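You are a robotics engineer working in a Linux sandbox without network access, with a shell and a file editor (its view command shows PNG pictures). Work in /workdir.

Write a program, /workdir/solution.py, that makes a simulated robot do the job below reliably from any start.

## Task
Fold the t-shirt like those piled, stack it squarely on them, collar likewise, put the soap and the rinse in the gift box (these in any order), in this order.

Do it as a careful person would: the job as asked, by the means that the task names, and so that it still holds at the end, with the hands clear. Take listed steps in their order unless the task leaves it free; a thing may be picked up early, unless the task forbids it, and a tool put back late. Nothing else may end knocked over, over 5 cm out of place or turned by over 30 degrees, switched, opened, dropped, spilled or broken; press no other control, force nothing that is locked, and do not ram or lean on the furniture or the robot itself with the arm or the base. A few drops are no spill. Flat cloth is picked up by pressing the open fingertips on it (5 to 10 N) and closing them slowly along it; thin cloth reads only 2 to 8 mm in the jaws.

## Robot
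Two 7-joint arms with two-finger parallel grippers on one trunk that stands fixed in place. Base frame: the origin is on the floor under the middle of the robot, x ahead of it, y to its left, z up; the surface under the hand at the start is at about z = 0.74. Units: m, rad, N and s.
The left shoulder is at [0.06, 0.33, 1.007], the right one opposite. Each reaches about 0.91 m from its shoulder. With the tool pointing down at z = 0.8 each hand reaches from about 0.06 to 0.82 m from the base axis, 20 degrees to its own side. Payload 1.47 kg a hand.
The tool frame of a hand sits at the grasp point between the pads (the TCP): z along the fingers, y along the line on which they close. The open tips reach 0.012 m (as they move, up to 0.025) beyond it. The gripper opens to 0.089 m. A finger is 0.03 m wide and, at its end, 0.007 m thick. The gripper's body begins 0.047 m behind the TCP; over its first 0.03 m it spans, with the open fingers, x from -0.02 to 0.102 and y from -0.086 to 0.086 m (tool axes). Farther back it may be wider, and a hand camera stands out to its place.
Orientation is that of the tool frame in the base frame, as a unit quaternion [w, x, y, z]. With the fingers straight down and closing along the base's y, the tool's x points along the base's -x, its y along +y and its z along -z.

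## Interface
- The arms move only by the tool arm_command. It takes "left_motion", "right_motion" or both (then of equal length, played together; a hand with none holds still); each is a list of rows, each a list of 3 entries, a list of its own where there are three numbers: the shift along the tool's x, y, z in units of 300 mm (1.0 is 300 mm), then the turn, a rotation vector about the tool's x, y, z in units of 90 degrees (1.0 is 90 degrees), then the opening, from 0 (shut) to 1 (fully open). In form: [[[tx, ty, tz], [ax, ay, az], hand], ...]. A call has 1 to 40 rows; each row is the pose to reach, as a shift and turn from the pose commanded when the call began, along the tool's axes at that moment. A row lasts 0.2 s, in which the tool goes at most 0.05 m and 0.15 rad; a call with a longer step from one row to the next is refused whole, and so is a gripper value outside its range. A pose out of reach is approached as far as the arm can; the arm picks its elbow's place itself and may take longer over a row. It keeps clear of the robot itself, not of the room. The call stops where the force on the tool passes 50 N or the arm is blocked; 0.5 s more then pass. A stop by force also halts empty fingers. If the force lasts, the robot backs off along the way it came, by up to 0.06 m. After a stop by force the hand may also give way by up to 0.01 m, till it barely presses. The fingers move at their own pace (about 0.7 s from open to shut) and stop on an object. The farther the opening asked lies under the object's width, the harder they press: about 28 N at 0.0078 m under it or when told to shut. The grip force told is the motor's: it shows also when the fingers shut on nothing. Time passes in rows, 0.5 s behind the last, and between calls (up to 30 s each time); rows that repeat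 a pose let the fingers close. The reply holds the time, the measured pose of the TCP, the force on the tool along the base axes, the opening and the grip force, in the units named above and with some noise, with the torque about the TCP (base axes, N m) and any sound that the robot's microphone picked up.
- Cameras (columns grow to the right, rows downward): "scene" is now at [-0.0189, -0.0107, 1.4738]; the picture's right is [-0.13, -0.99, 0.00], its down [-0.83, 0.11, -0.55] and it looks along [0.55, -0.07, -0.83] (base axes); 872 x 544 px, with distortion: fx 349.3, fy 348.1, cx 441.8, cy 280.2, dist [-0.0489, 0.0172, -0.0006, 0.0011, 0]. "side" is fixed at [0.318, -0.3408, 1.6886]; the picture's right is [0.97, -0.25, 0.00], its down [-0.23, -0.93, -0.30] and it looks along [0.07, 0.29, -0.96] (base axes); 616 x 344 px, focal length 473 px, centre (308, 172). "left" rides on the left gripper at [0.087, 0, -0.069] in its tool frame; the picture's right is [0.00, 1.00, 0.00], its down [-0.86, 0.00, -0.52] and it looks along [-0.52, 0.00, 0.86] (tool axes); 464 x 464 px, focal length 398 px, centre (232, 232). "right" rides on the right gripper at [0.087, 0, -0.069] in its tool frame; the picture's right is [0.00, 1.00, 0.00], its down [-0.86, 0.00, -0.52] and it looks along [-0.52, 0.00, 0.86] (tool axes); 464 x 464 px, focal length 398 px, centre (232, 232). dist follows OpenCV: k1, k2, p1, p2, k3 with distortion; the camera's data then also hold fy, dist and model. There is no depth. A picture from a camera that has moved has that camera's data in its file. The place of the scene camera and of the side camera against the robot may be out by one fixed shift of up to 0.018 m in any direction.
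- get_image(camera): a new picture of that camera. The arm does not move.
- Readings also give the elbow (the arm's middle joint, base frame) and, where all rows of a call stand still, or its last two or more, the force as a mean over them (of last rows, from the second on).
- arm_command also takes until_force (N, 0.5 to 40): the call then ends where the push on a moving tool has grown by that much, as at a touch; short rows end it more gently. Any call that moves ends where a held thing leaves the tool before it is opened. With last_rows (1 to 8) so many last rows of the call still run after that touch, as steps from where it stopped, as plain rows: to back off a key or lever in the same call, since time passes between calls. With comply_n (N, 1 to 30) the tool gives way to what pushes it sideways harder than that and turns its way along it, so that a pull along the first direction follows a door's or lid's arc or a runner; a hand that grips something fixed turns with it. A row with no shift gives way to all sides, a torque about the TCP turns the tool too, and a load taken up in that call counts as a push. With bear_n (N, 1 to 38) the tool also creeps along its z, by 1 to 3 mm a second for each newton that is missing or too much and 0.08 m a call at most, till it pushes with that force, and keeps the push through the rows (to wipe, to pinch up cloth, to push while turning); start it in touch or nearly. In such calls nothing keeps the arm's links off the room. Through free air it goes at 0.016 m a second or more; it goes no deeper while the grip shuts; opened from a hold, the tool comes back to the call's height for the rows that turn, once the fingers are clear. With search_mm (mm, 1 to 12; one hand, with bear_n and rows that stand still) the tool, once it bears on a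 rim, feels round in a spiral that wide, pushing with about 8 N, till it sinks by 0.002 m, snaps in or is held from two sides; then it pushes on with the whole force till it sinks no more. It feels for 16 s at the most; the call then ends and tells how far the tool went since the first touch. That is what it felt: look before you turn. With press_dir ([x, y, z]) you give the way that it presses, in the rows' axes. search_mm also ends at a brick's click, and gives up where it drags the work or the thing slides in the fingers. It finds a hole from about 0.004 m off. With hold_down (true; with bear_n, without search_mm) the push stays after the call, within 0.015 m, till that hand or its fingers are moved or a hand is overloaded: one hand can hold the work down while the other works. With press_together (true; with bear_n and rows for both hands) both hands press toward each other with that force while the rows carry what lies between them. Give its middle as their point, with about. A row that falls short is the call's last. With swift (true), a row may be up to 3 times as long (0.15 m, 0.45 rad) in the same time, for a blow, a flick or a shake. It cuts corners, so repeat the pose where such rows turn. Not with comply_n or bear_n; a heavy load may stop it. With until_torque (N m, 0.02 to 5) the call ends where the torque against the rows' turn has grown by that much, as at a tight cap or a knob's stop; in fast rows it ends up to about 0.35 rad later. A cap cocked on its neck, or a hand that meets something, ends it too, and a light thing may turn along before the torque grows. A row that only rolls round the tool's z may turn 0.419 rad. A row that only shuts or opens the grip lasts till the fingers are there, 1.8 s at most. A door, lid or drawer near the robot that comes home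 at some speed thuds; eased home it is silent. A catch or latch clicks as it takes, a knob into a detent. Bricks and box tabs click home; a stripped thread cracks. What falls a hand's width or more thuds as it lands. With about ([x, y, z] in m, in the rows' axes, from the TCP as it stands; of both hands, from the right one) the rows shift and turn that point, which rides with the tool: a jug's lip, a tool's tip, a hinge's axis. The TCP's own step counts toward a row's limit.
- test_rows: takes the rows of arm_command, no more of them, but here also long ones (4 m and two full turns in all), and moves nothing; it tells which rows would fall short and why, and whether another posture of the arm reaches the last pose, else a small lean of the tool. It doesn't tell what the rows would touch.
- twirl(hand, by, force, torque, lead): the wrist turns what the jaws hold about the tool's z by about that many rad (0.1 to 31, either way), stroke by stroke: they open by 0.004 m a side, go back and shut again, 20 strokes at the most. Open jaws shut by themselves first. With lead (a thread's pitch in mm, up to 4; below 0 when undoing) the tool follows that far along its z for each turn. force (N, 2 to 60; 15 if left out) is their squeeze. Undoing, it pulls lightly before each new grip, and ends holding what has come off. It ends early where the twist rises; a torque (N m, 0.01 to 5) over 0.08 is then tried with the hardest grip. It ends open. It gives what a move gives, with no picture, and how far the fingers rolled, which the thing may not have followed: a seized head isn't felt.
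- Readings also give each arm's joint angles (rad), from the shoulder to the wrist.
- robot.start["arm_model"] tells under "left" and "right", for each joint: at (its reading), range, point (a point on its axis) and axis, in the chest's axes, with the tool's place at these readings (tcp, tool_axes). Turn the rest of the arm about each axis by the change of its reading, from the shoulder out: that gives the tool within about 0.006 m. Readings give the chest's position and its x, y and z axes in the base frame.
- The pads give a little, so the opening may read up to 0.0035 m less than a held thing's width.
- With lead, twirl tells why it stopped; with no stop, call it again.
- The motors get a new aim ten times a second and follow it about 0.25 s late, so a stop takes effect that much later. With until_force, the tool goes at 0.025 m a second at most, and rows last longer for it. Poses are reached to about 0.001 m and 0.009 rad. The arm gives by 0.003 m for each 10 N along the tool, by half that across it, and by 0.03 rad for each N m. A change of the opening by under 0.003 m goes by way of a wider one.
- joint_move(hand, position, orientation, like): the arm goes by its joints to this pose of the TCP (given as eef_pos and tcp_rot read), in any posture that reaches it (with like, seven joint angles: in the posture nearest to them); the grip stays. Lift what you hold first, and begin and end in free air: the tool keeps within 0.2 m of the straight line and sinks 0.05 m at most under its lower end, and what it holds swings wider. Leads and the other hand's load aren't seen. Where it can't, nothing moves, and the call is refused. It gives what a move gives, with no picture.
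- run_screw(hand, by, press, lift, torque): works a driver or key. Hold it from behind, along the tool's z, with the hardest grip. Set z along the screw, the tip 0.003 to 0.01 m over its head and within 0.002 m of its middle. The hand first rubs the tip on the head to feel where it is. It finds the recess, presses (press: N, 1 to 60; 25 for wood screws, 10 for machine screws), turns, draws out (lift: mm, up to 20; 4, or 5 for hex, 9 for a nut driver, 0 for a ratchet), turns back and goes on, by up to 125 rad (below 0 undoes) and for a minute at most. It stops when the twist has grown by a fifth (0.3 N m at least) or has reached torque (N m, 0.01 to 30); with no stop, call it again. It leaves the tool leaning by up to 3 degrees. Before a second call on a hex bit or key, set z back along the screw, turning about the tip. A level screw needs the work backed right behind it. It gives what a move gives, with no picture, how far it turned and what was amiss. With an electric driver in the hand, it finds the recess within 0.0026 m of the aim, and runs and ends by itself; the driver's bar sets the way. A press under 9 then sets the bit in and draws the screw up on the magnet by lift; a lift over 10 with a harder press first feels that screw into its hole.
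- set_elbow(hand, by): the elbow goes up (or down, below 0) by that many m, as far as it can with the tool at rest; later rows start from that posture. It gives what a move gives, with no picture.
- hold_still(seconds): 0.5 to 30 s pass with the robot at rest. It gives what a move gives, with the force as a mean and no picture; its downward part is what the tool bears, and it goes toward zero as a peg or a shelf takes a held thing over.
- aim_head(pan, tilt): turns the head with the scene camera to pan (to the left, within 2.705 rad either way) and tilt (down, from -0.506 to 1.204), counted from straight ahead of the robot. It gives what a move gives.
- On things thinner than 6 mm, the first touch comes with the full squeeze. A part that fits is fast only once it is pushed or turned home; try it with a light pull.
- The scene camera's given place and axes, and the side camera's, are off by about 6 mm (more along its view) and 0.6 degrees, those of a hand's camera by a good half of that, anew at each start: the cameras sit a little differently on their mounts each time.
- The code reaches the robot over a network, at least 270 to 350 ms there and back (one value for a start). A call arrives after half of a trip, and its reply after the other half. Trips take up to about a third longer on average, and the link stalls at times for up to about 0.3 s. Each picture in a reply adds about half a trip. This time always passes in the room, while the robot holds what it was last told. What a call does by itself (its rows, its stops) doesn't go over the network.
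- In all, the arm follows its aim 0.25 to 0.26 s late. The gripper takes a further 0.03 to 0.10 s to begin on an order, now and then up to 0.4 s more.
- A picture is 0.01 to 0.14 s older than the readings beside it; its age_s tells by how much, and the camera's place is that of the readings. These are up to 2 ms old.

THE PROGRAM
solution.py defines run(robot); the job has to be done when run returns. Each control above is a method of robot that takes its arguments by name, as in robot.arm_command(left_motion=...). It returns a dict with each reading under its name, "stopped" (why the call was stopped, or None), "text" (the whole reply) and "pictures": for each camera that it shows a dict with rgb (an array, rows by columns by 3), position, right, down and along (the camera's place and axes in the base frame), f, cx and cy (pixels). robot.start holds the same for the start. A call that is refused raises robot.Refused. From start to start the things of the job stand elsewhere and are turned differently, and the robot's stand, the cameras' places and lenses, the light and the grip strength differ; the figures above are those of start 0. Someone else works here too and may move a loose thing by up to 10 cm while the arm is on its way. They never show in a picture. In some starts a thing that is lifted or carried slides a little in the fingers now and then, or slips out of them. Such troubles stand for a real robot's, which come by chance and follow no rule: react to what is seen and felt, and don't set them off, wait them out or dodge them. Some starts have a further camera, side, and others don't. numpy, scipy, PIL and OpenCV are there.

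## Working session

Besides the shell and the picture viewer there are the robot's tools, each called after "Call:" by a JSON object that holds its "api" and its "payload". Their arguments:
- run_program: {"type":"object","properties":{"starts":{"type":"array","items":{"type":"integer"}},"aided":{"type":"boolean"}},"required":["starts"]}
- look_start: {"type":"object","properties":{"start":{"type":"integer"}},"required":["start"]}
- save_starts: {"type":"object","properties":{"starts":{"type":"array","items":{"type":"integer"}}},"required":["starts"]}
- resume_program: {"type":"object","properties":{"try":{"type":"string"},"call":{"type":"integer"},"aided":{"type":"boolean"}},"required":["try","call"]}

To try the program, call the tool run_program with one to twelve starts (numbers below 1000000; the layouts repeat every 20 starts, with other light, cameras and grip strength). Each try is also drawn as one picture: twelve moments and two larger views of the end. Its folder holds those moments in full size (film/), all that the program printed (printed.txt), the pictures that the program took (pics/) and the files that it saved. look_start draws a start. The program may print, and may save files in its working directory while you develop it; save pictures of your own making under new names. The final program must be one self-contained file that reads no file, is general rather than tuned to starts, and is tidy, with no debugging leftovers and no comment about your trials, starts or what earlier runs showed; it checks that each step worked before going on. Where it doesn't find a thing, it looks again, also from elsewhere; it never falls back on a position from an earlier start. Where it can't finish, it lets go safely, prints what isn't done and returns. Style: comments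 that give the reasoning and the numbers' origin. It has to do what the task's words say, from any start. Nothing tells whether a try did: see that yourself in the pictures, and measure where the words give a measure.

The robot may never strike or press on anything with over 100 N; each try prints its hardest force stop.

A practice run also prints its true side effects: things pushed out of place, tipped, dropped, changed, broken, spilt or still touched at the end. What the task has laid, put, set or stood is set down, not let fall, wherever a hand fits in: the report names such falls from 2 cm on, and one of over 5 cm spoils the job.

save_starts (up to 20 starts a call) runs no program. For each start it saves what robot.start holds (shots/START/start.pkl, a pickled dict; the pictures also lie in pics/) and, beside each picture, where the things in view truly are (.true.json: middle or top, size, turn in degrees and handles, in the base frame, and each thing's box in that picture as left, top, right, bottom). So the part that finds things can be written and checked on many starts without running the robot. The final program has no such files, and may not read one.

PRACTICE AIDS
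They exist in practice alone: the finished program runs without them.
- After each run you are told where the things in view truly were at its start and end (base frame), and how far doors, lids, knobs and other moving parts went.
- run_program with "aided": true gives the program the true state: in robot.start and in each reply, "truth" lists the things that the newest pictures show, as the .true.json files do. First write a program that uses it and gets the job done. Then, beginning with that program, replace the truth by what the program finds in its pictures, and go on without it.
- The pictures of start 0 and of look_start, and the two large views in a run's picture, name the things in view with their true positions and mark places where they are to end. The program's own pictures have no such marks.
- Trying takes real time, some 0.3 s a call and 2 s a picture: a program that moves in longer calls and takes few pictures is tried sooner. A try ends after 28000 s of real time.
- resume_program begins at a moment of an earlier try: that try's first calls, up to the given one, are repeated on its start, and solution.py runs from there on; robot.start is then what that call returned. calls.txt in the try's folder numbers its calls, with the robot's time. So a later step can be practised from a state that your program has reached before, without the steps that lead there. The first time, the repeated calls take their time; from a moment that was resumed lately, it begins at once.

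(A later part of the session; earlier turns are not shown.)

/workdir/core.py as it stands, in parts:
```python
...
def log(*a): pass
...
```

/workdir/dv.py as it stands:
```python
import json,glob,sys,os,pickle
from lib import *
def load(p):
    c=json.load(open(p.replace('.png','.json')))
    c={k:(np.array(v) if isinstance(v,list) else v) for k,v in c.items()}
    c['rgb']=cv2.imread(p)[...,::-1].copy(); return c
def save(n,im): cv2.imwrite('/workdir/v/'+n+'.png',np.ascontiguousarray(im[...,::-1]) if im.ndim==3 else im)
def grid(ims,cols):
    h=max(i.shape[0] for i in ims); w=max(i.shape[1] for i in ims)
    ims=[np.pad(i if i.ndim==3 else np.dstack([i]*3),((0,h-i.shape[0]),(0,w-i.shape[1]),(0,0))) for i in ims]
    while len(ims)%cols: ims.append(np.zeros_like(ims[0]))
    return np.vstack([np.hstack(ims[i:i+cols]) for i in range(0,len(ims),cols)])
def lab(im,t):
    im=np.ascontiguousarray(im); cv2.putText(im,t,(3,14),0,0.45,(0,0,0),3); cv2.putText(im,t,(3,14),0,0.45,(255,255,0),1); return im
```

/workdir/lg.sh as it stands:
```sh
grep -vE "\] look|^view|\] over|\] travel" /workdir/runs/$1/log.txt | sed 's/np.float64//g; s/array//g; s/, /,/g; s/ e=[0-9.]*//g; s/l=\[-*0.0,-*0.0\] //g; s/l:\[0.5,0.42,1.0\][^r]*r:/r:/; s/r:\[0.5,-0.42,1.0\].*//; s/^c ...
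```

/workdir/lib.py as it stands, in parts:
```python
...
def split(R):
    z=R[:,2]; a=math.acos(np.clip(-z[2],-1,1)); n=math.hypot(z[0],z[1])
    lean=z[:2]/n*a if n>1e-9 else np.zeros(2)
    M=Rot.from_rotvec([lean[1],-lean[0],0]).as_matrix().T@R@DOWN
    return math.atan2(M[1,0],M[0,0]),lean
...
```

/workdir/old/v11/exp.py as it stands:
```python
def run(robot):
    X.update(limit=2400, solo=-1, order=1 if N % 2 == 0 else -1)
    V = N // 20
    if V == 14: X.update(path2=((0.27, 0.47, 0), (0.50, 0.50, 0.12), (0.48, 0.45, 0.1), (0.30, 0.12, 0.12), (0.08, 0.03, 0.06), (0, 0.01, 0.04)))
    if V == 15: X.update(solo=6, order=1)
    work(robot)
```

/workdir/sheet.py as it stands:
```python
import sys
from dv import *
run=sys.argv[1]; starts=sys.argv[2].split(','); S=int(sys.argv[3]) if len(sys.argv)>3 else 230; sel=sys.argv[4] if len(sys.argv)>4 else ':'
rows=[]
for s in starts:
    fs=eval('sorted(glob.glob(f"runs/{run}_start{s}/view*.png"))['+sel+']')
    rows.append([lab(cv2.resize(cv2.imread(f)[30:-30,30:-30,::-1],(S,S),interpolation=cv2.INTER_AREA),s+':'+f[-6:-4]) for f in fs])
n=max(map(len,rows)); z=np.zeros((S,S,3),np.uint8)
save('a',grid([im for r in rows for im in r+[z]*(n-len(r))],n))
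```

```bash
cd /workdir; for s in 321 336 349; do sed 's/, /,/g; s/ e=[0-9.]*//g' runs/012_start$s/log.txt | grep -A7 -m1 "^fold plan" | grep -E "STOP|SHORT|>|touch" | cut -c1-260; done; for s in 375 379; do echo $s; sed 's/, /,/g; s/ e=[0-9.]*//g' runs/012_start$s/log.txt | grep -B4 -A1 "passed its limit" | grep -v "stops so far" | cut -c1-230; done; grep -h "carry plan" runs/012_*/log.txt | cut -c11- | tr '\n' ';'; python sheet.py 012 323,372,375,377,379 138 '5:18'
```

```text
c=0.04[  411s t=163.9] touch STOP SHORT l:[0.682,-0.099,0.777] y=3.13 l=[0.3,0.04] g=0.0400 F=[0.5,0.1,0.8] r:[0.426,-0.146,0.777] y=3.13 l=[0.0,0.04] g=0.0400 F=[-0.5,0.0,1.8]
   > stopped in row 1 (right hand): the force on the tool changed by as much as was asked; the commanded pose now lies on the row's line,as far along as the tool got
c=0.53[  531s t=183.2] touch STOP SHORT l:[0.5,0.42,1.0] y=3.14 l=[0.0,0.0] g=0.0887 F=[-0.2,0.2,-0.4] r:[0.518,-0.253,0.785] y=3.19 l=[-0.01,0.04] g=0.0400 F=[-1.3,0.0,1.7]
   > stopped in row 1 (right hand): the force on the tool changed by as much as was asked; the commanded pose now lies on the row's line,as far along as the tool got
c=0.54[  472s t=179.0] touch STOP SHORT l:[0.5,0.42,1.0] y=3.14 l=[0.0,0.0] g=0.0887 F=[-0.4,0.4,0.5] r:[0.462,-0.372,0.777] y=3.12 l=[-0.0,0.04] g=0.0398 F=[0.4,-0.1,-0.1]
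   > stopped in row 1 (right hand): the force on the tool changed by as much as was asked; the commanded pose now lies on the row's line,as far along as the tool got
375
c=0.03[ 2186s t=730.5] travel  l:[0.321,0.013,0.791] y=4.75 l=[0.05,-0.06] g=0.0396 F=[-0.8,-0.5,-0.1] r:[0.317,-0.11,0.791] y=1.60 l=[0.04,0.06] g=0.0390 F=[-0.2,0.2,0.5]
c=0.03[ 2190s t=732.8] touch  l:[0.321,0.013,0.755] y=4.75 l=[0.05,-0.06] g=0.0396 F=[0.1,-0.2,0.8] r:[0.317,-0.11,0.755] y=1.60 l=[0.04,0.06] g=0.0390 F=[-0.4,-0.7,-0.7]
c=0.03[ 2203s t=735.2] pinch STOP SHORT l:[0.318,0.015,0.741] y=4.75 l=[0.03,-0.05] g=0.0000 F=[-0.8,0.2,0.8] r:[0.319,-0.109,0.744] y=1.60 l=[0.05,0.06] g=0.0030 F=[0.1,-0.1,2.8]
   > stopped in row 6 (left hand): the force on the tool passed its limit at 50 N (the readings are from after the stop); the commanded pose is now the measured one
c=0.03[ 2212s t=737.7] release  l:[0.318,0.015,0.776] y=4.75 l=[0.03,-0.05] g=0.0401 F=[-1.0,-0.4,-0.1] r:[0.319,-0.109,0.779] y=1.60 l=[0.05,0.06] g=0.0400 F=[0.2,0.0,0.6]
379
c=0.03[ 2586s t=918.1] travel  l:[0.323,0.056,0.791] y=4.73 l=[0.05,-0.06] g=0.0400 F=[0.2,1.2,0.3] r:[0.303,-0.067,0.791] y=1.59 l=[0.04,0.0] g=0.0405 F=[-0.8,0.6,0.2]
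c=0.03[ 2589s t=920.5] touch  l:[0.323,0.056,0.755] y=4.73 l=[0.05,-0.06] g=0.0400 F=[-0.3,-0.3,0.4] r:[0.303,-0.067,0.755] y=1.59 l=[0.04,0.0] g=0.0405 F=[-0.1,0.1,-0.5]
c=0.02[ 2596s t=922.8] pinch STOP SHORT l:[0.319,0.057,0.742] y=4.73 l=[0.02,-0.04] g=0.0100 F=[-1.1,-0.7,-0.3] r:[0.303,-0.067,0.741] y=1.59 l=[0.04,0.0] g=0.0224 F=[-1.3,0.3,3.8]
   > stopped in row 6 (right hand): the force on the tool passed its limit at 50 N (the readings are from after the stop); the commanded pose is now the measured one
c=0.02[ 2606s t=927.4] fold  l:[0.705,0.064,0.758] y=4.73 l=[0.0,0.0] g=0.0000 F=[-0.1,-0.3,-0.5] r:[0.717,-0.06,0.758] y=1.59 l=[0.14,0.06] g=0.0000 F=[-1.3,0.5,0.3]
 24.18 ('left', 'right') (0, 0.012, -0.06); 28.1 ('left', 'right') (0, 0.012, -0.06); 5.09 ('left', 'right') (0.03, 0, 0); 4.45 ('left', 'right') (0.03, 0, 0); 3.49 ('left', 'right') (0.03, 0, 0); 10.13 ('left', 'right') (0, 0, 0); 4.1 ('left', 'right') (0.03, 0, 0); 4.01 ('left', 'right') (0.03, 0, 0); 1.61 ('left', 'right') (0.03, 0, 0); 4.61 ('left', 'right') (0.03, 0, 0); 1.97 ('left', 'right') (0.03, 0, 0); 7.2 ('left', 'right') (0.03, 0, 0); 4.02 ('left', 'right') (0.03, 0, 0);
```

View /workdir/v/a.png

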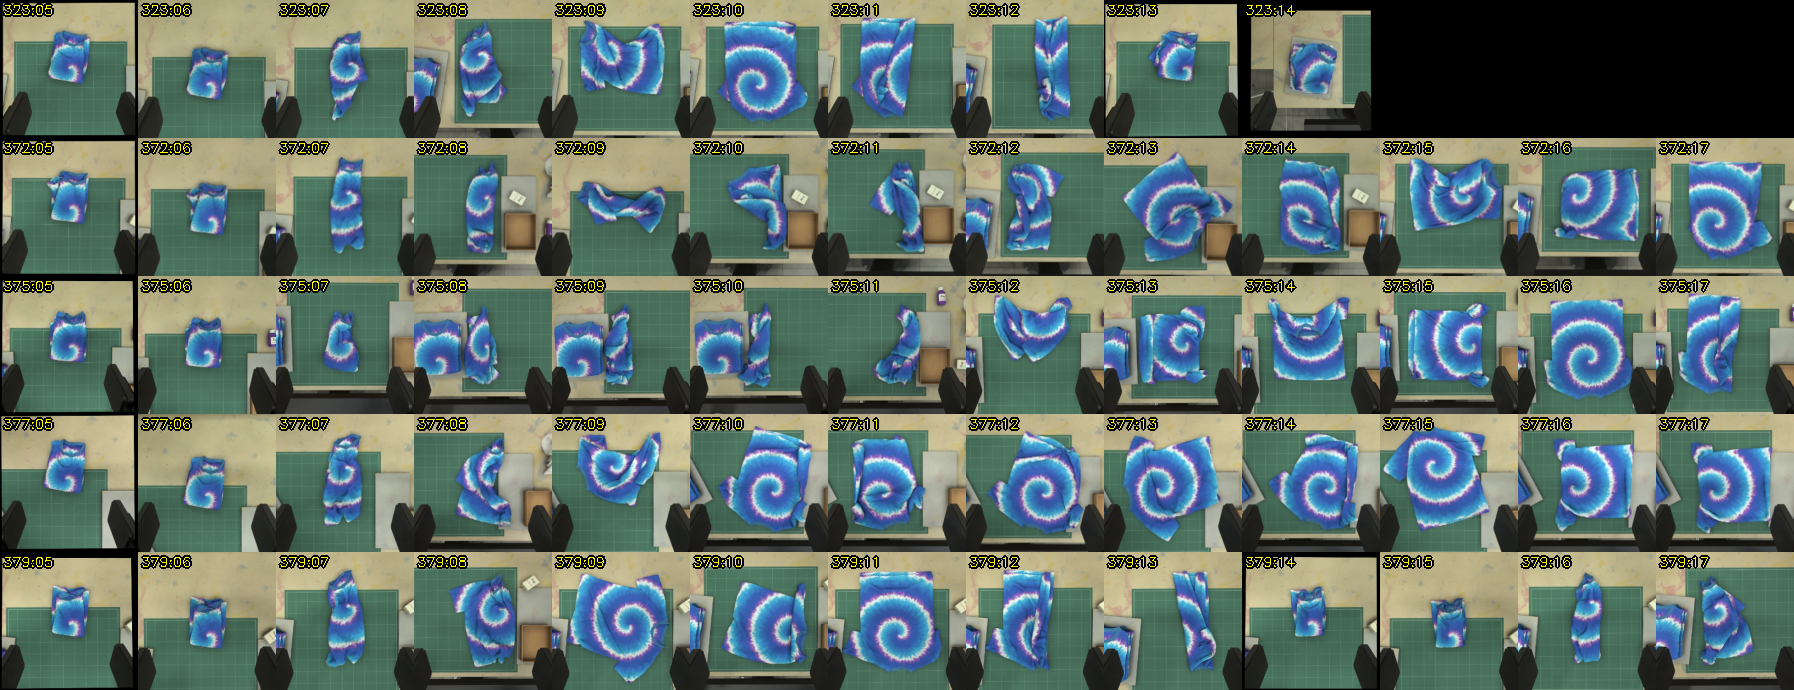

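```bash
cd /workdir; cat > lays.py <<'E'
import sys,re,glob
for d in sorted(glob.glob(f'runs/{sys.argv[1]}')):
    o=[];v=None
    for l in open(d+'/log.txt'):
        if l.startswith('view'): v=int(l.split()[1])
        if l.startswith('fit'): m=re.search(r',(-?1),misfit (\S*)\)',l); o.append(f"| {v}:{'B' if m[1]=='1' else 'F'}{m[2][1:4]}")
        if l.startswith('hem guesses'): o.append('/'.join(x[1:4] for x in re.findall(r'misfit (\S*)\)',l)))
        for k,c in (('hem [','H'),('tips','T'),('shoulders','S'),('flat','FLAT')):
            if l.startswith(k): o.append(c)
        if '] give up' in l: o.append('slip')
        if '] release' in l and o and o[-1] in 'HTS': o.append('miss')
    print(d[-3:],' '.join(o))
E
python lays.py '012_*' | cut -c1-420; python lays.py '011_*' | cut -c1-60; grep -h "^flat" runs/012_*/log.txt | cut -c10-40 | tr '\n' ' '; python - <<'E'
import sys; sys.path.insert(0,'/workdir')
from dv import *
ims=[]
for s in (321,323,326,327,336,372,375,377,379):
    im=cv2.imread(f'/workdir/runs/012_start{s}/view02.png')[45:-45,45:-45,::-1]; ims.append(lab(cv2.resize(im,(200,200),interpolation=cv2.INTER_AREA),str(s)))
save('a',grid(ims,9))
E
```

```text
321 | 0:F.82 .54 T | 1:F.39 .07/.07 H | 2:B.02 FLAT
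323 | 0:F.82 .53 T | 1:B.43 .09/.09 H | 2:B.02 FLAT | 7:F.71 .42 T T | 8:F.61 .38/.38 H | 9:F.40 .19 H | 10:B.10 FLAT
326 | 0:F.82 .54 T | 1:F.37 .13/.13 H | 2:B.02 FLAT
327 | 0:F.81 .53 T | 1:B.50 .27/.27 H | 2:B.03 FLAT
336 | 0:F.82 .53 T | 1:F.36 .09/.09 H | 2:B.01 FLAT
348 | 0:F.81 .53 T | 1:F.39 .17/.17 H | 2:B.02 FLAT
349 | 0:F.82 .53 T | 1:B.44 .09/.09 H | 2:B.02 FLAT
350 | 0:F.82 .53 T | 1:B.46 .20/.20 H | 2:B.02 FLAT
372 | 0:F.81 .53 T | 1:F.39 .16/.16 H | 2:B.03 FLAT | 7:F.62 .41 T T | 8:F.67 .39/.39 H | 9:F.72 .37 T | 10:B.65 .44/.44 T | 11:F.68 .37/.42 T | 12:B.60 .39/.39 H | 13:F.26 .11/.10 H T T | 14:B.36 .31/.39 H | 15:F.36 .20 H | 16:B.37 .19 H | 17:B.20 FLAT
375 | 0:F.83 .54 T | 1:B.47 .18/.18 H | 2:B.03 FLAT slip | 7:F.76 .47 T | 8:F.74 .44/.44 T | 9:F.80 .46/.46 T | 10:F.81 .48/.53 T | 11:B.74 .41/.41 H | 12:B.53 .33 T | 13:B.40 .34/.35 H | 14:B.41 .12 H | 15:F.37 .12 H | 16:B.02 FLAT
377 | 0:F.82 .54 T | 1:F.39 .13/.13 H | 2:B.08 FLAT | 7:F.59 .38 T | 8:F.62 .37/.39 H | 9:F.49 .36 T | 10:B.13 .27/.27/.27 H T | 11:B.29 .34/.33/.33 H T | 12:B.09 .34/.28/.30 H | 13:B.10 .17/.16 H T | 14:B.21 .48/.28/.28 H | 15:B.08 .05/.05 H | 16:B.32 .15 H | 17:B.29 .17/.17 H | 18:B.28 .16/.16 H
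379 | 0:F.82 .53 T | 1:F.39 .07/.07 H | 2:B.03 FLAT | 7:F.59 .40 T | 8:F.41 .32/.32 H | 9:F.05 .13/.13 T | 10:B.34 .08/.08 H | 11:B.02 FLAT | 16:F.71 .45 T | 17:B.60 .37/.37 T | 18:F.35 .27/.34 H | 19:B.04 .05/.05 H T T | 20:B.13 .29/.29/.36 H | 21:F.43 .21 H | 22:B.03 FLAT
260 | 0:B.83 .53 T miss | 1:B.47 .08/.08 H miss | 2:B.05 FLA
261 | 0:B.84 .53 T miss | 1:F.43 .09/.09 H miss | 2:B.22 .48
269 | 0:B.83 .53 T miss | 1:F.53 .13/.13 H miss | 2:B.06 FLA
271 | 0:B.84 .54 T miss | 1:F.40 .09/.09 H miss | 2:B.20 .43
276 | 0:B.83 .53 T miss | 1:F.44 .11/.11 H miss | 2:B.24 .31
282 | 0:B.84 .54 T miss | 1:F.49 .12/.12 H miss | 2:B.17 .22
284 | 0:B.83 .53 T miss | 1:B.52 .11/.11 H miss | 2:B.05 FLA
293 | 0:B.83 .52 T miss | 1:F.41 .07/.07 H miss | 2:B.15 .33
297 | 0:B.83 .53 T miss | 1:F.41 .07/.07 H miss | 2:B.17 .39
298 | 0:B.83 .53 T miss | 1:F.43 .07/.07 H miss | 2:B.17 .36
305 | 0:B.84 .54 T miss | 1:B.50 .09/.09 H miss | 2:B.07 FLA
314 | 0:B.83 .53 T miss | 1:F.46 .11/.11 H miss | 2:B.15 .35
([0.4855, 0.0495],179.5,1,misfi ([0.4743, 0.019],178.5,1,misfit ([0.4695, 0.0309],176.0,1,misfi ([0.4971, 0.026],180.8,1,misfit ([0.5106, -0.0672],178.1,1,misf ([0.5678, -0.0562],182.9,1,misf ([0.5243, -0.0497],179.5,1,misf ([0.5056, -0.1649],178.8,1,misf ([0.4688, -0.1205],183.1,1,misf ([0.4682, 0.0125],180.6,1,misfi ([0.4663, 0.0627],169.6,1,misfi ([0.476, -0.0494],182.3,1,misfi ([0.473, -0.0373],182.6,1,misfi ([0.4866, -0.105],180.2,1,misfi ([0.4798, -0.0153],181.0,1,misf ([0.4825, -0.0121],182.5,1,misf ([0.4676, 0.0105],180.6,1,misfi 
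```

View /workdir/v/a.png

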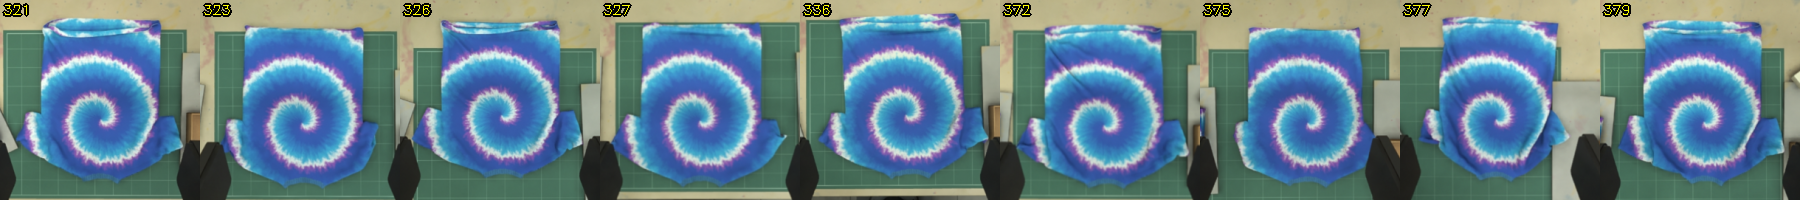

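```bash
cd /workdir; ls; wc -l src/*.py; cat mk.sh; cat src/exp.py; cat src/dev.py
```

```text
__pycache__
core.py
data.py
devcore.py
dv.py
fake.py
flat.npy
folds.py
lays.py
lg.sh
lib.py
log.txt
mk.sh
old
pics
runs
sheet.py
shots
solution.py
src
start0
sv.py
t1.py
t10.py
t2.py
t3.py
t4.py
t5.py
t6.py
t7.py
t8.py
t9.py
v
vis.py
   73 src/a_base.py
  241 src/b_arms.py
  242 src/c_vision.py
   96 src/d_things.py
   30 src/dev.py
  168 src/e_bench.py
    6 src/exp.py
  212 src/f_gifts.py
  470 src/g_shirt.py
   34 src/h_run.py
 1572 total
cd /workdir; python - <<E
import glob
open("core.py","w").write("\n\n".join(open(f).read() for f in sorted(glob.glob("src/[a-h]_*.py"))))
E
cat core.py src/dev.py > devcore.py; cat devcore.py src/exp.py > solution.py; python -m py_compile solution.py
def run(robot):
    X.update(limit=2700)
    V = N // 20
    if V == 17: X.update(rim=0)
    if V == 18: X.update(bite=0.006, lengthwise=0)
    work(robot)
import os, time, pickle
N = int(os.getcwd().split('start')[-1].split('_')[0]) if 'start' in os.getcwd() else 0
T0 = time.time(); NV = [0]
def P(*a):
    with open('log.txt', 'a') as f: print(*a, file=f)
def log(*a):
    if a and isinstance(a[0], Arms):
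        s = a[0]; L = s.reply
        def one(h):
            st = s.state[h]; e = arm_shape(h, st[:3], st[3], st[None, 4:6], 0.04)[0][0, -2]
            return f"{h[0]}:{np.round(st[:3],3).tolist()} y={st[3]:.2f} l={np.round(st[4:6],2).tolist()} g={s.gap(h):.4f} F={s.force(h).tolist()} e={norm(e-L[h+'_elbow']):.2f}"
        R = {h: a[3].get(h) or [s.state[h]] * len(next(iter(a[3].values()))) for h in HANDS}
        def cl(p, q):
            B = [arm_shape(h, r[:3], r[3], r[None, 4:6], r[6])[0][0] for h, r in zip(HANDS, (p, q))]
            return (norm(B[0][:, None] - B[1]) - RADII[:, None] - RADII).min()
        c = min(cl(p, q) for p, q in zip(R['left'], R['right']))
        P(f"c={c:.2f}[{time.time()-T0:5.0f}s t={L['t']:.1f}] {a[1]} {'STOP' if L['stopped'] else ''}{' SHORT' if a[2] else ''}", one('left'), one('right'))
        for l in L['text'].split('\n'):
            if l and not any(l.startswith(k) for k in ('t:', 'left_', 'right_', 'chest', 'head pan', 'left joints', 'right joints')): P('   >', l[:200])
    elif a and a[0] == 'view':
        if time.time() - T0 > X.get('limit', 1e9): X['limit'] = 1e9; late = True
        else: late = False
        v = a[1]; im = np.clip(v.rgb, 0, 255).astype(np.uint8).copy()
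        cv2.imwrite(f'view{NV[0]:02d}.png', im[..., ::-1]); pickle.dump((v.cam, v.centre, v.z), open(f'view{NV[0]:02d}.pkl', 'wb')); P('view', NV[0], np.round(v.centre, 3)); NV[0] += 1
        if late: raise Trouble('dev time limit')
    else:
        with np.printoptions(precision=3, suppress=True): P(*a)
def report(view, pose, tag):
    log(tag, pose, '\n   u:', {v: np.round(extent(view, pose, 0, v) * 1000).tolist() for v in (-0.24, -0.18, -0.12, -0.06, 0, 0.06, 0.11)},
        '\n   v:', {u: np.round(extent(view, pose, 1, u) * 1000).tolist() for u in (-0.14, -0.07, 0, 0.07, 0.14)})
```

```bash
cd /workdir; cat src/a_base.py src/b_arms.py
```

```text
import itertools
import math

import cv2
import numpy as np
from scipy.optimize import minimize
from scipy.spatial.distance import cdist
from scipy.spatial.transform import Rotation

TABLE = 0.74
HANDS = ('left', 'right')
SHOULDER = {'left': np.array([0.06, 0.33, 1.007]), 'right': np.array([0.06, -0.33, 1.007])}
FULL_GAP = 0.089
TIP = 0.0245


def log(*a): pass
def report(*a): pass


class Trouble(Exception):
    """A step did not work and the job cannot go on as planned."""


def norm(v):
    return np.linalg.norm(v, axis=-1)


def unit(v):
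    v = np.asarray(v, float)
    return v / np.maximum(norm(v), 1e-9)[..., None]


def wrap(angle, period=2 * math.pi):
    return (angle + period / 2) % period - period / 2


def heading(v):
    return math.atan2(v[1], v[0])


def along(angle):
    return np.array([math.cos(angle), math.sin(angle)])


def left_of(v):
    return np.array([-v[1], v[0]])


def xyz(xy, z):
    return np.array([xy[0], xy[1], z])


class Block:
    """An upright box on the table: middle, heading of its length, size and the height of its top."""

    def __init__(self, centre, angle, size, top):
        self.centre, self.angle, self.size, self.top = np.array(centre[:2], float), angle, np.array(size, float), top
        self.axes = np.array([along(angle), left_of(along(angle))])

    def distance(self, xy):
        """Distance from the outline seen from above, below 0 inside."""
        q = np.abs((np.asarray(xy)[..., :2] - self.centre) @ self.axes.T) - self.size / 2
        return norm(np.maximum(q, 0)) + np.minimum(q.max(-1), 0)

    def clearance(self, points):
        d, h = self.distance(points), points[..., 2] - self.top
        return np.hypot(np.maximum(d, 0), np.maximum(h, 0)) + np.minimum(np.maximum(d, h), 0)

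    def corners(self, margin=0.0):
        return self.centre + (np.array([[1, 1], [1, -1], [-1, -1], [-1, 1]]) * (self.size / 2 + margin)) @ self.axes

    def __repr__(self): return f'Block({np.round(self.centre,4).tolist()},{math.degrees(self.angle):.1f},{np.round(self.size,3).tolist()},{self.top:.3f})'
# ---------------------------------------------------------------- arms

def attitude(yaw, lean):
    """Tool axes for fingers that point down, are turned by yaw and then swung toward lean (rad)."""
    lean = np.asarray(lean, float)
    swing = np.stack([lean[..., 1], -lean[..., 0], 0 * lean[..., 0]], -1)
    return Rotation.from_rotvec(swing).as_matrix() @ Rotation.from_rotvec([0, 0, yaw]).as_matrix() @ np.diag([-1., 1., -1.])


def easy_yaw(hand, point):
    """The yaw in the middle of the wrist's range: the camera faces away from the shoulder."""
    return heading(point[:2] - SHOULDER[hand][:2]) + math.pi


def tip_reach(gap):
    """How far the fingertips stand beyond the TCP; they swing on links of 0.055 m."""
    return math.sqrt(0.055 ** 2 - (gap / 2 - 0.0087) ** 2) - 0.030


UPPER_ARM, FOREARM, WRIST_OFFSET, WRIST_TO_TCP = 0.298, 0.351, 0.076, 0.247
MIN_STRETCH, MAX_STRETCH, FULL_STRETCH = 0.24, 0.625, 0.64
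YAW_RANGE = 2.7
HOVER, LOW_HOVER = 0.115, 0.05
NEAREST, IMPOSSIBLE = 0.008, 1000
RADII = np.array([.016, .016, .022, .022, .052, .05, .028, .02, .058, .058, .05, .05, .055, .06, .065, .06])


def arm_shape(hand, tip, yaw, leans, gap):
    """Balls (radii RADII) that cover the arm for each lean, and the distance from shoulder to wrist."""
    axes = attitude(yaw, leans)
    w = gap / 2
    tool = np.array([(0, w, .008), (0, -w, .008), (0, w + .025, -.055), (0, -w - .025, -.055), (0, 0, -.1),
                     (0, 0, -.17), (.087, 0, -.075), (.06, 0, -.11), (0, 0, -WRIST_TO_TCP)]) - [0, 0, TIP]
    tool = tip + np.einsum('nij,bj->nbi', axes, tool)
    z, out = axes[:, :, 2], tool[:, -1] - SHOULDER[hand]
    wrist = out - WRIST_OFFSET * unit(out - z * (out * z).sum(1, keepdims=True))
    stretch, line = norm(wrist), unit(wrist)
    a = np.clip((UPPER_ARM ** 2 - FOREARM ** 2 + stretch ** 2) / (2 * stretch), -UPPER_ARM, UPPER_ARM)
    elbow = line * a[:, None] + unit([0, 0, 1] - line * line[:, 2:]) * np.sqrt(UPPER_ARM ** 2 - a ** 2)[:, None]
    links = [wrist + s * (elbow - wrist) for s in np.linspace(0, 1, 6)] + [0.6 * elbow]
    return np.concatenate([tool, SHOULDER[hand] + np.stack(links, 1)], 1), stretch


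def twist(hand, tip, yaw):
    off = abs(yaw - easy_yaw(hand, tip))
    return 0.05 * off + 30 * max(off - YAW_RANGE, 0)


def passage(states):
    """For both hands' states over time: how near the arms come, and the worst overreach of arm or wrist."""
    balls, overreach = [], 0
    for hand in HANDS:
        shapes = [arm_shape(hand, s[:3], s[3], s[None, 4:6], s[6]) for s in states[hand]]
        balls.append(np.concatenate([shape for shape, _ in shapes]))
        overreach = max([overreach] + [stretch[0] - FULL_STRETCH for _, stretch in shapes]
                        + [0.1 * (abs(s[3] - easy_yaw(hand, s)) - YAW_RANGE) for s in states[hand]])
    return (norm(balls[0][:, :, None] - balls[1][:, None]) - RADII[:, None] - RADII).min(), overreach


class Stop:
    """Where a pair of fingertips is to be, and the heading of their closing line."""

    def __init__(self, point, closing, pinch=False, gap=0.005, tilt=0.0):
        self.point, self.closing, self.pinch, self.gap, self.tilt = np.array(point, float), closing, pinch, gap, tilt

    def leans(self, hand):
        if self.pinch:
            # Both fingertips must touch, so the hand may only swing about the closing line; tilt lifts the finger ahead.
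            return np.outer(np.linspace(-0.36, 0.36, 13), left_of(along(self.closing))) + self.tilt * along(self.closing)
        ring = np.array([along(easy_yaw(hand, self.point) + a) for a in np.arange(12) * math.pi / 6])
        return np.vstack([[0, 0]] + [r * ring for r in (0.15, 0.3, 0.45, 0.6, 0.8, 1.0, 1.25)])


def strain(hand, tip, yaw, leans, gap, blocks):
    """The arm's balls for each lean, and a cost for being overstretched, cramped or too near to things."""
    balls, stretch = arm_shape(hand, tip, yaw, leans, gap)
    room = (balls[:, 2:, 2] - TABLE - RADII[2:]).min(1)
    for block in blocks:
        room = np.minimum(room, (block.clearance(balls[:, 2:]) - RADII[2:]).min(1))
    return balls, (400 * np.maximum(stretch - MAX_STRETCH, 0) + 50 * np.maximum(MIN_STRETCH - stretch, 0)
                   + 200 * np.maximum(0.012 - room, 0) + IMPOSSIBLE * ((stretch > FULL_STRETCH) | (room < -0.01)))


def posture_costs(hand, stop, yaw, blocks):
    """The best leans for a Stop, the arm's balls there (for a pinch also a little above), and the costs."""
    leans = stop.leans(hand)
    balls, cost = strain(hand, stop.point, yaw, leans, stop.gap, blocks)
    cost += (8 if stop.pinch else 1) * norm(leans) ** 2
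    keep = np.argsort(cost)[:40]
    above = [arm_shape(hand, stop.point + [0, 0, LOW_HOVER], yaw, leans[keep], stop.gap)[0]] if stop.pinch else []
    return leans[keep], [balls[keep]] + above, cost[keep]


def plan(tracks, blocks, hands=None):
    """Chooses hand, wrist turn and leans for one or two tracks of Stops that are passed together.

    Returns (cost, ways, hands); a way maps each hand to its goal for Arms.move."""
    plans = [(math.inf, None, None)]
    for order in [hands] if hands else itertools.permutations(HANDS, len(tracks)):
        options = []
        for hand, track in zip(order, tracks):
            options.append([])
            for k in range(-3, 6):
                yaws = [s.closing - math.pi / 2 + k * math.pi for s in track]
                cost = max(twist(hand, s.point, y) for s, y in zip(track, yaws))
                if cost < 3:
                    options[-1].append((cost, yaws, [posture_costs(hand, s, y, blocks) for s, y in zip(track, yaws)]))
        for choice in itertools.product(*options):
            total, ways = sum(c[0] for c in choice), []
            for i in range(len(tracks[0])):
                leans, balls, costs = zip(*[c[2][i] for c in choice])
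                cost = costs[0]
                if len(tracks) == 2:
                    apart = np.min([(cdist(a.reshape(-1, 3), b.reshape(-1, 3)).reshape(a.shape[:2] + b.shape[:2])
                                     - RADII[:, None, None] - RADII).min((1, 3)) for a, b in zip(*balls)], 0)
                    cost = cost[:, None] + costs[1] + 200 * np.maximum(0.025 - apart, 0) + IMPOSSIBLE * (apart < NEAREST)
                at = np.unravel_index(np.argmin(cost), cost.shape)
                total += cost[at]
                ways.append({h: dict(p=t[i].point, yaw=c[1][i], lean=l[j])
                             for h, t, c, l, j in zip(order, tracks, choice, leans, at)})
            if len(tracks) == 2 and total < IMPOSSIBLE:
                # The arms must also stay apart between the Stops.
                stops = {h: np.array([[*way[h]['p'], way[h]['yaw'], *way[h]['lean'], 0.005] for way in ways]) for h in HANDS}
                between = {h: np.concatenate(np.linspace(s[:-1], s[1:], 5)[1:-1]) for h, s in stops.items()}
                total += IMPOSSIBLE * (passage(between)[0] < NEAREST)
            plans.append((total, ways, tuple(order)))
    return cheapest(plans)


def cheapest(options):
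    return min(options, key=lambda option: option[0])


class Arms:
    """Moves the hands. A hand's state is [tip x, y, z, yaw, lean x, lean y, gap], as last commanded."""

    def __init__(self, robot):
        self.robot, self.reply, self.state = robot, robot.start, {}
        for hand in HANDS:
            roll = self.reply[hand + '_joint angles'][6] * (1 if hand == 'left' else -1)
            yaw = easy_yaw(hand, np.array(self.reply[hand + '_eef_pos'])) + roll
            self.state[hand] = np.array([0, 0, 0, yaw, 0, 0, min(self.gap(hand), FULL_GAP)])
            self.adopt(hand)

    def gap(self, hand):
        return self.reply[hand + '_finger_gap']

    def force(self, hand):
        return np.array(self.reply[hand + '_contact_force'])

    def tip(self, hand):
        return self.state[hand][:3].copy()

    def adopt(self, hand):
        """Takes the measured pose as the commanded one, after a call that chose its own end."""
        w, x, y, z = self.reply[hand + '_tcp_rot']
        axes = Rotation.from_quat([x, y, z, w]).as_matrix()
        lean = unit(axes[:2, 2]) * math.acos(np.clip(-axes[2, 2], -1, 1))
        turn = axes.T @ attitude(0, lean)
        state = self.state[hand]
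        state[3] += wrap(math.atan2(turn[1, 0], turn[0, 0]) - state[3])
        state[:3], state[4:6] = self.reply[hand + '_eef_pos'] + TIP * axes[:, 2], lean

    @staticmethod
    def tcp(state):
        axes = attitude(state[3], state[4:6])
        return state[:3] - TIP * axes[:, 2], axes

    def rows(self, ways, step, swift):
        """The states that both hands pass, row by row.

        A way maps hands to any of p, z, by, yaw, lean and gap; it may also set its own step or rows."""
        longest, turn = (0.14, 0.36) if swift else (0.048, 0.14)
        rows = {h: [self.state[h]] for h in HANDS}
        for way in ways:
            goals, count = {}, way.get('rows', 1)
            for hand in HANDS:
                start, wish = rows[hand][-1], way.get(hand, {})
                goal = goals[hand] = start.copy()
                for key, at in (('p', slice(0, 3)), ('z', 2), ('yaw', 3), ('lean', slice(4, 6)), ('gap', 6)):
                    goal[at] = wish.get(key, goal[at])
                goal[:3] += wish.get('by', 0)
                change = goal - start
                shift, swing = norm(change[:3]), norm(change[4:6])
                count = max(count, math.ceil(shift / way.get('step', step)), math.ceil((shift + TIP * swing) / longest),
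                            math.ceil((abs(change[3]) + swing) / turn))
            for hand in HANDS:
                rows[hand] += list(np.linspace(rows[hand][-1], goals[hand], count + 1)[1:])
        return rows

    def hazard(self, ways):
        """By how much the arms would come too near each other on these ways, or overreach."""
        apart, overreach = passage({hand: rows[1:] for hand, rows in self.rows(ways, 0.045, False).items()})
        return max(0.02 - apart, 0) + overreach

    def move(self, *ways, step=0.045, tag='', **options):
        """Plays the ways in turn and tells whether they ran to their end."""
        hands, rows = [h for h in HANDS if any(h in way for way in ways)], self.rows(ways, step, options.get('swift'))
        if options.keys() <= {'swift'} and passage(rows)[0] < 0:
            # Where the arms might touch, they creep and stop at a light push.
            rows, options = self.rows(ways, step, False), dict(until_force=8)
        for first in range(1, len(rows[hands[0]]), 40):
            motions = {}
            for hand in hands:
                origin, axes = self.tcp(self.state[hand])
                motions[hand + '_motion'] = []
                for row in rows[hand][first:first + 40]:
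                    place, turned = self.tcp(row)
                    motions[hand + '_motion'].append([
                        (axes.T @ (place - origin) / 0.3).tolist(),
                        (Rotation.from_matrix(axes.T @ turned).as_rotvec() / (math.pi / 2)).tolist(),
                        float(np.clip(row[6] / FULL_GAP, 0, 1))])
                    self.state[hand] = row
            self.reply = self.robot.arm_command(**motions, **options)
            short = any(norm(self.tcp(self.state[h])[0] - self.reply[h + '_eef_pos']) > 0.012 for h in hands)
            if self.reply['stopped'] or short or 'bear_n' in options:
                for hand in hands:
                    self.adopt(hand)
            log(self, tag, short, rows)
            if self.reply['stopped'] or (short and 'bear_n' not in options):
                return False
        return True

    def unwind(self, hand, posture):
        """Brings the joints near the posture, with the tool ending where it is."""
        place, axes = self.tcp(self.state[hand])
        orientation = np.roll(Rotation.from_matrix(axes).as_quat(), 1)
        try:
            self.reply = self.robot.joint_move(hand=hand, position=place.tolist(), orientation=orientation.tolist(), like=posture)
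        except self.robot.Refused:
            return
        self.adopt(hand)


def each(hands, **wish):
    return {hand: dict(wish) for hand in hands}


def amended(way, z=None, **wish):
    """The way with other wishes, and at another height if one is given."""
    return {hand: {**goal, 'p': goal['p'] if z is None else xyz(goal['p'], z), **wish} for hand, goal in way.items()}
```

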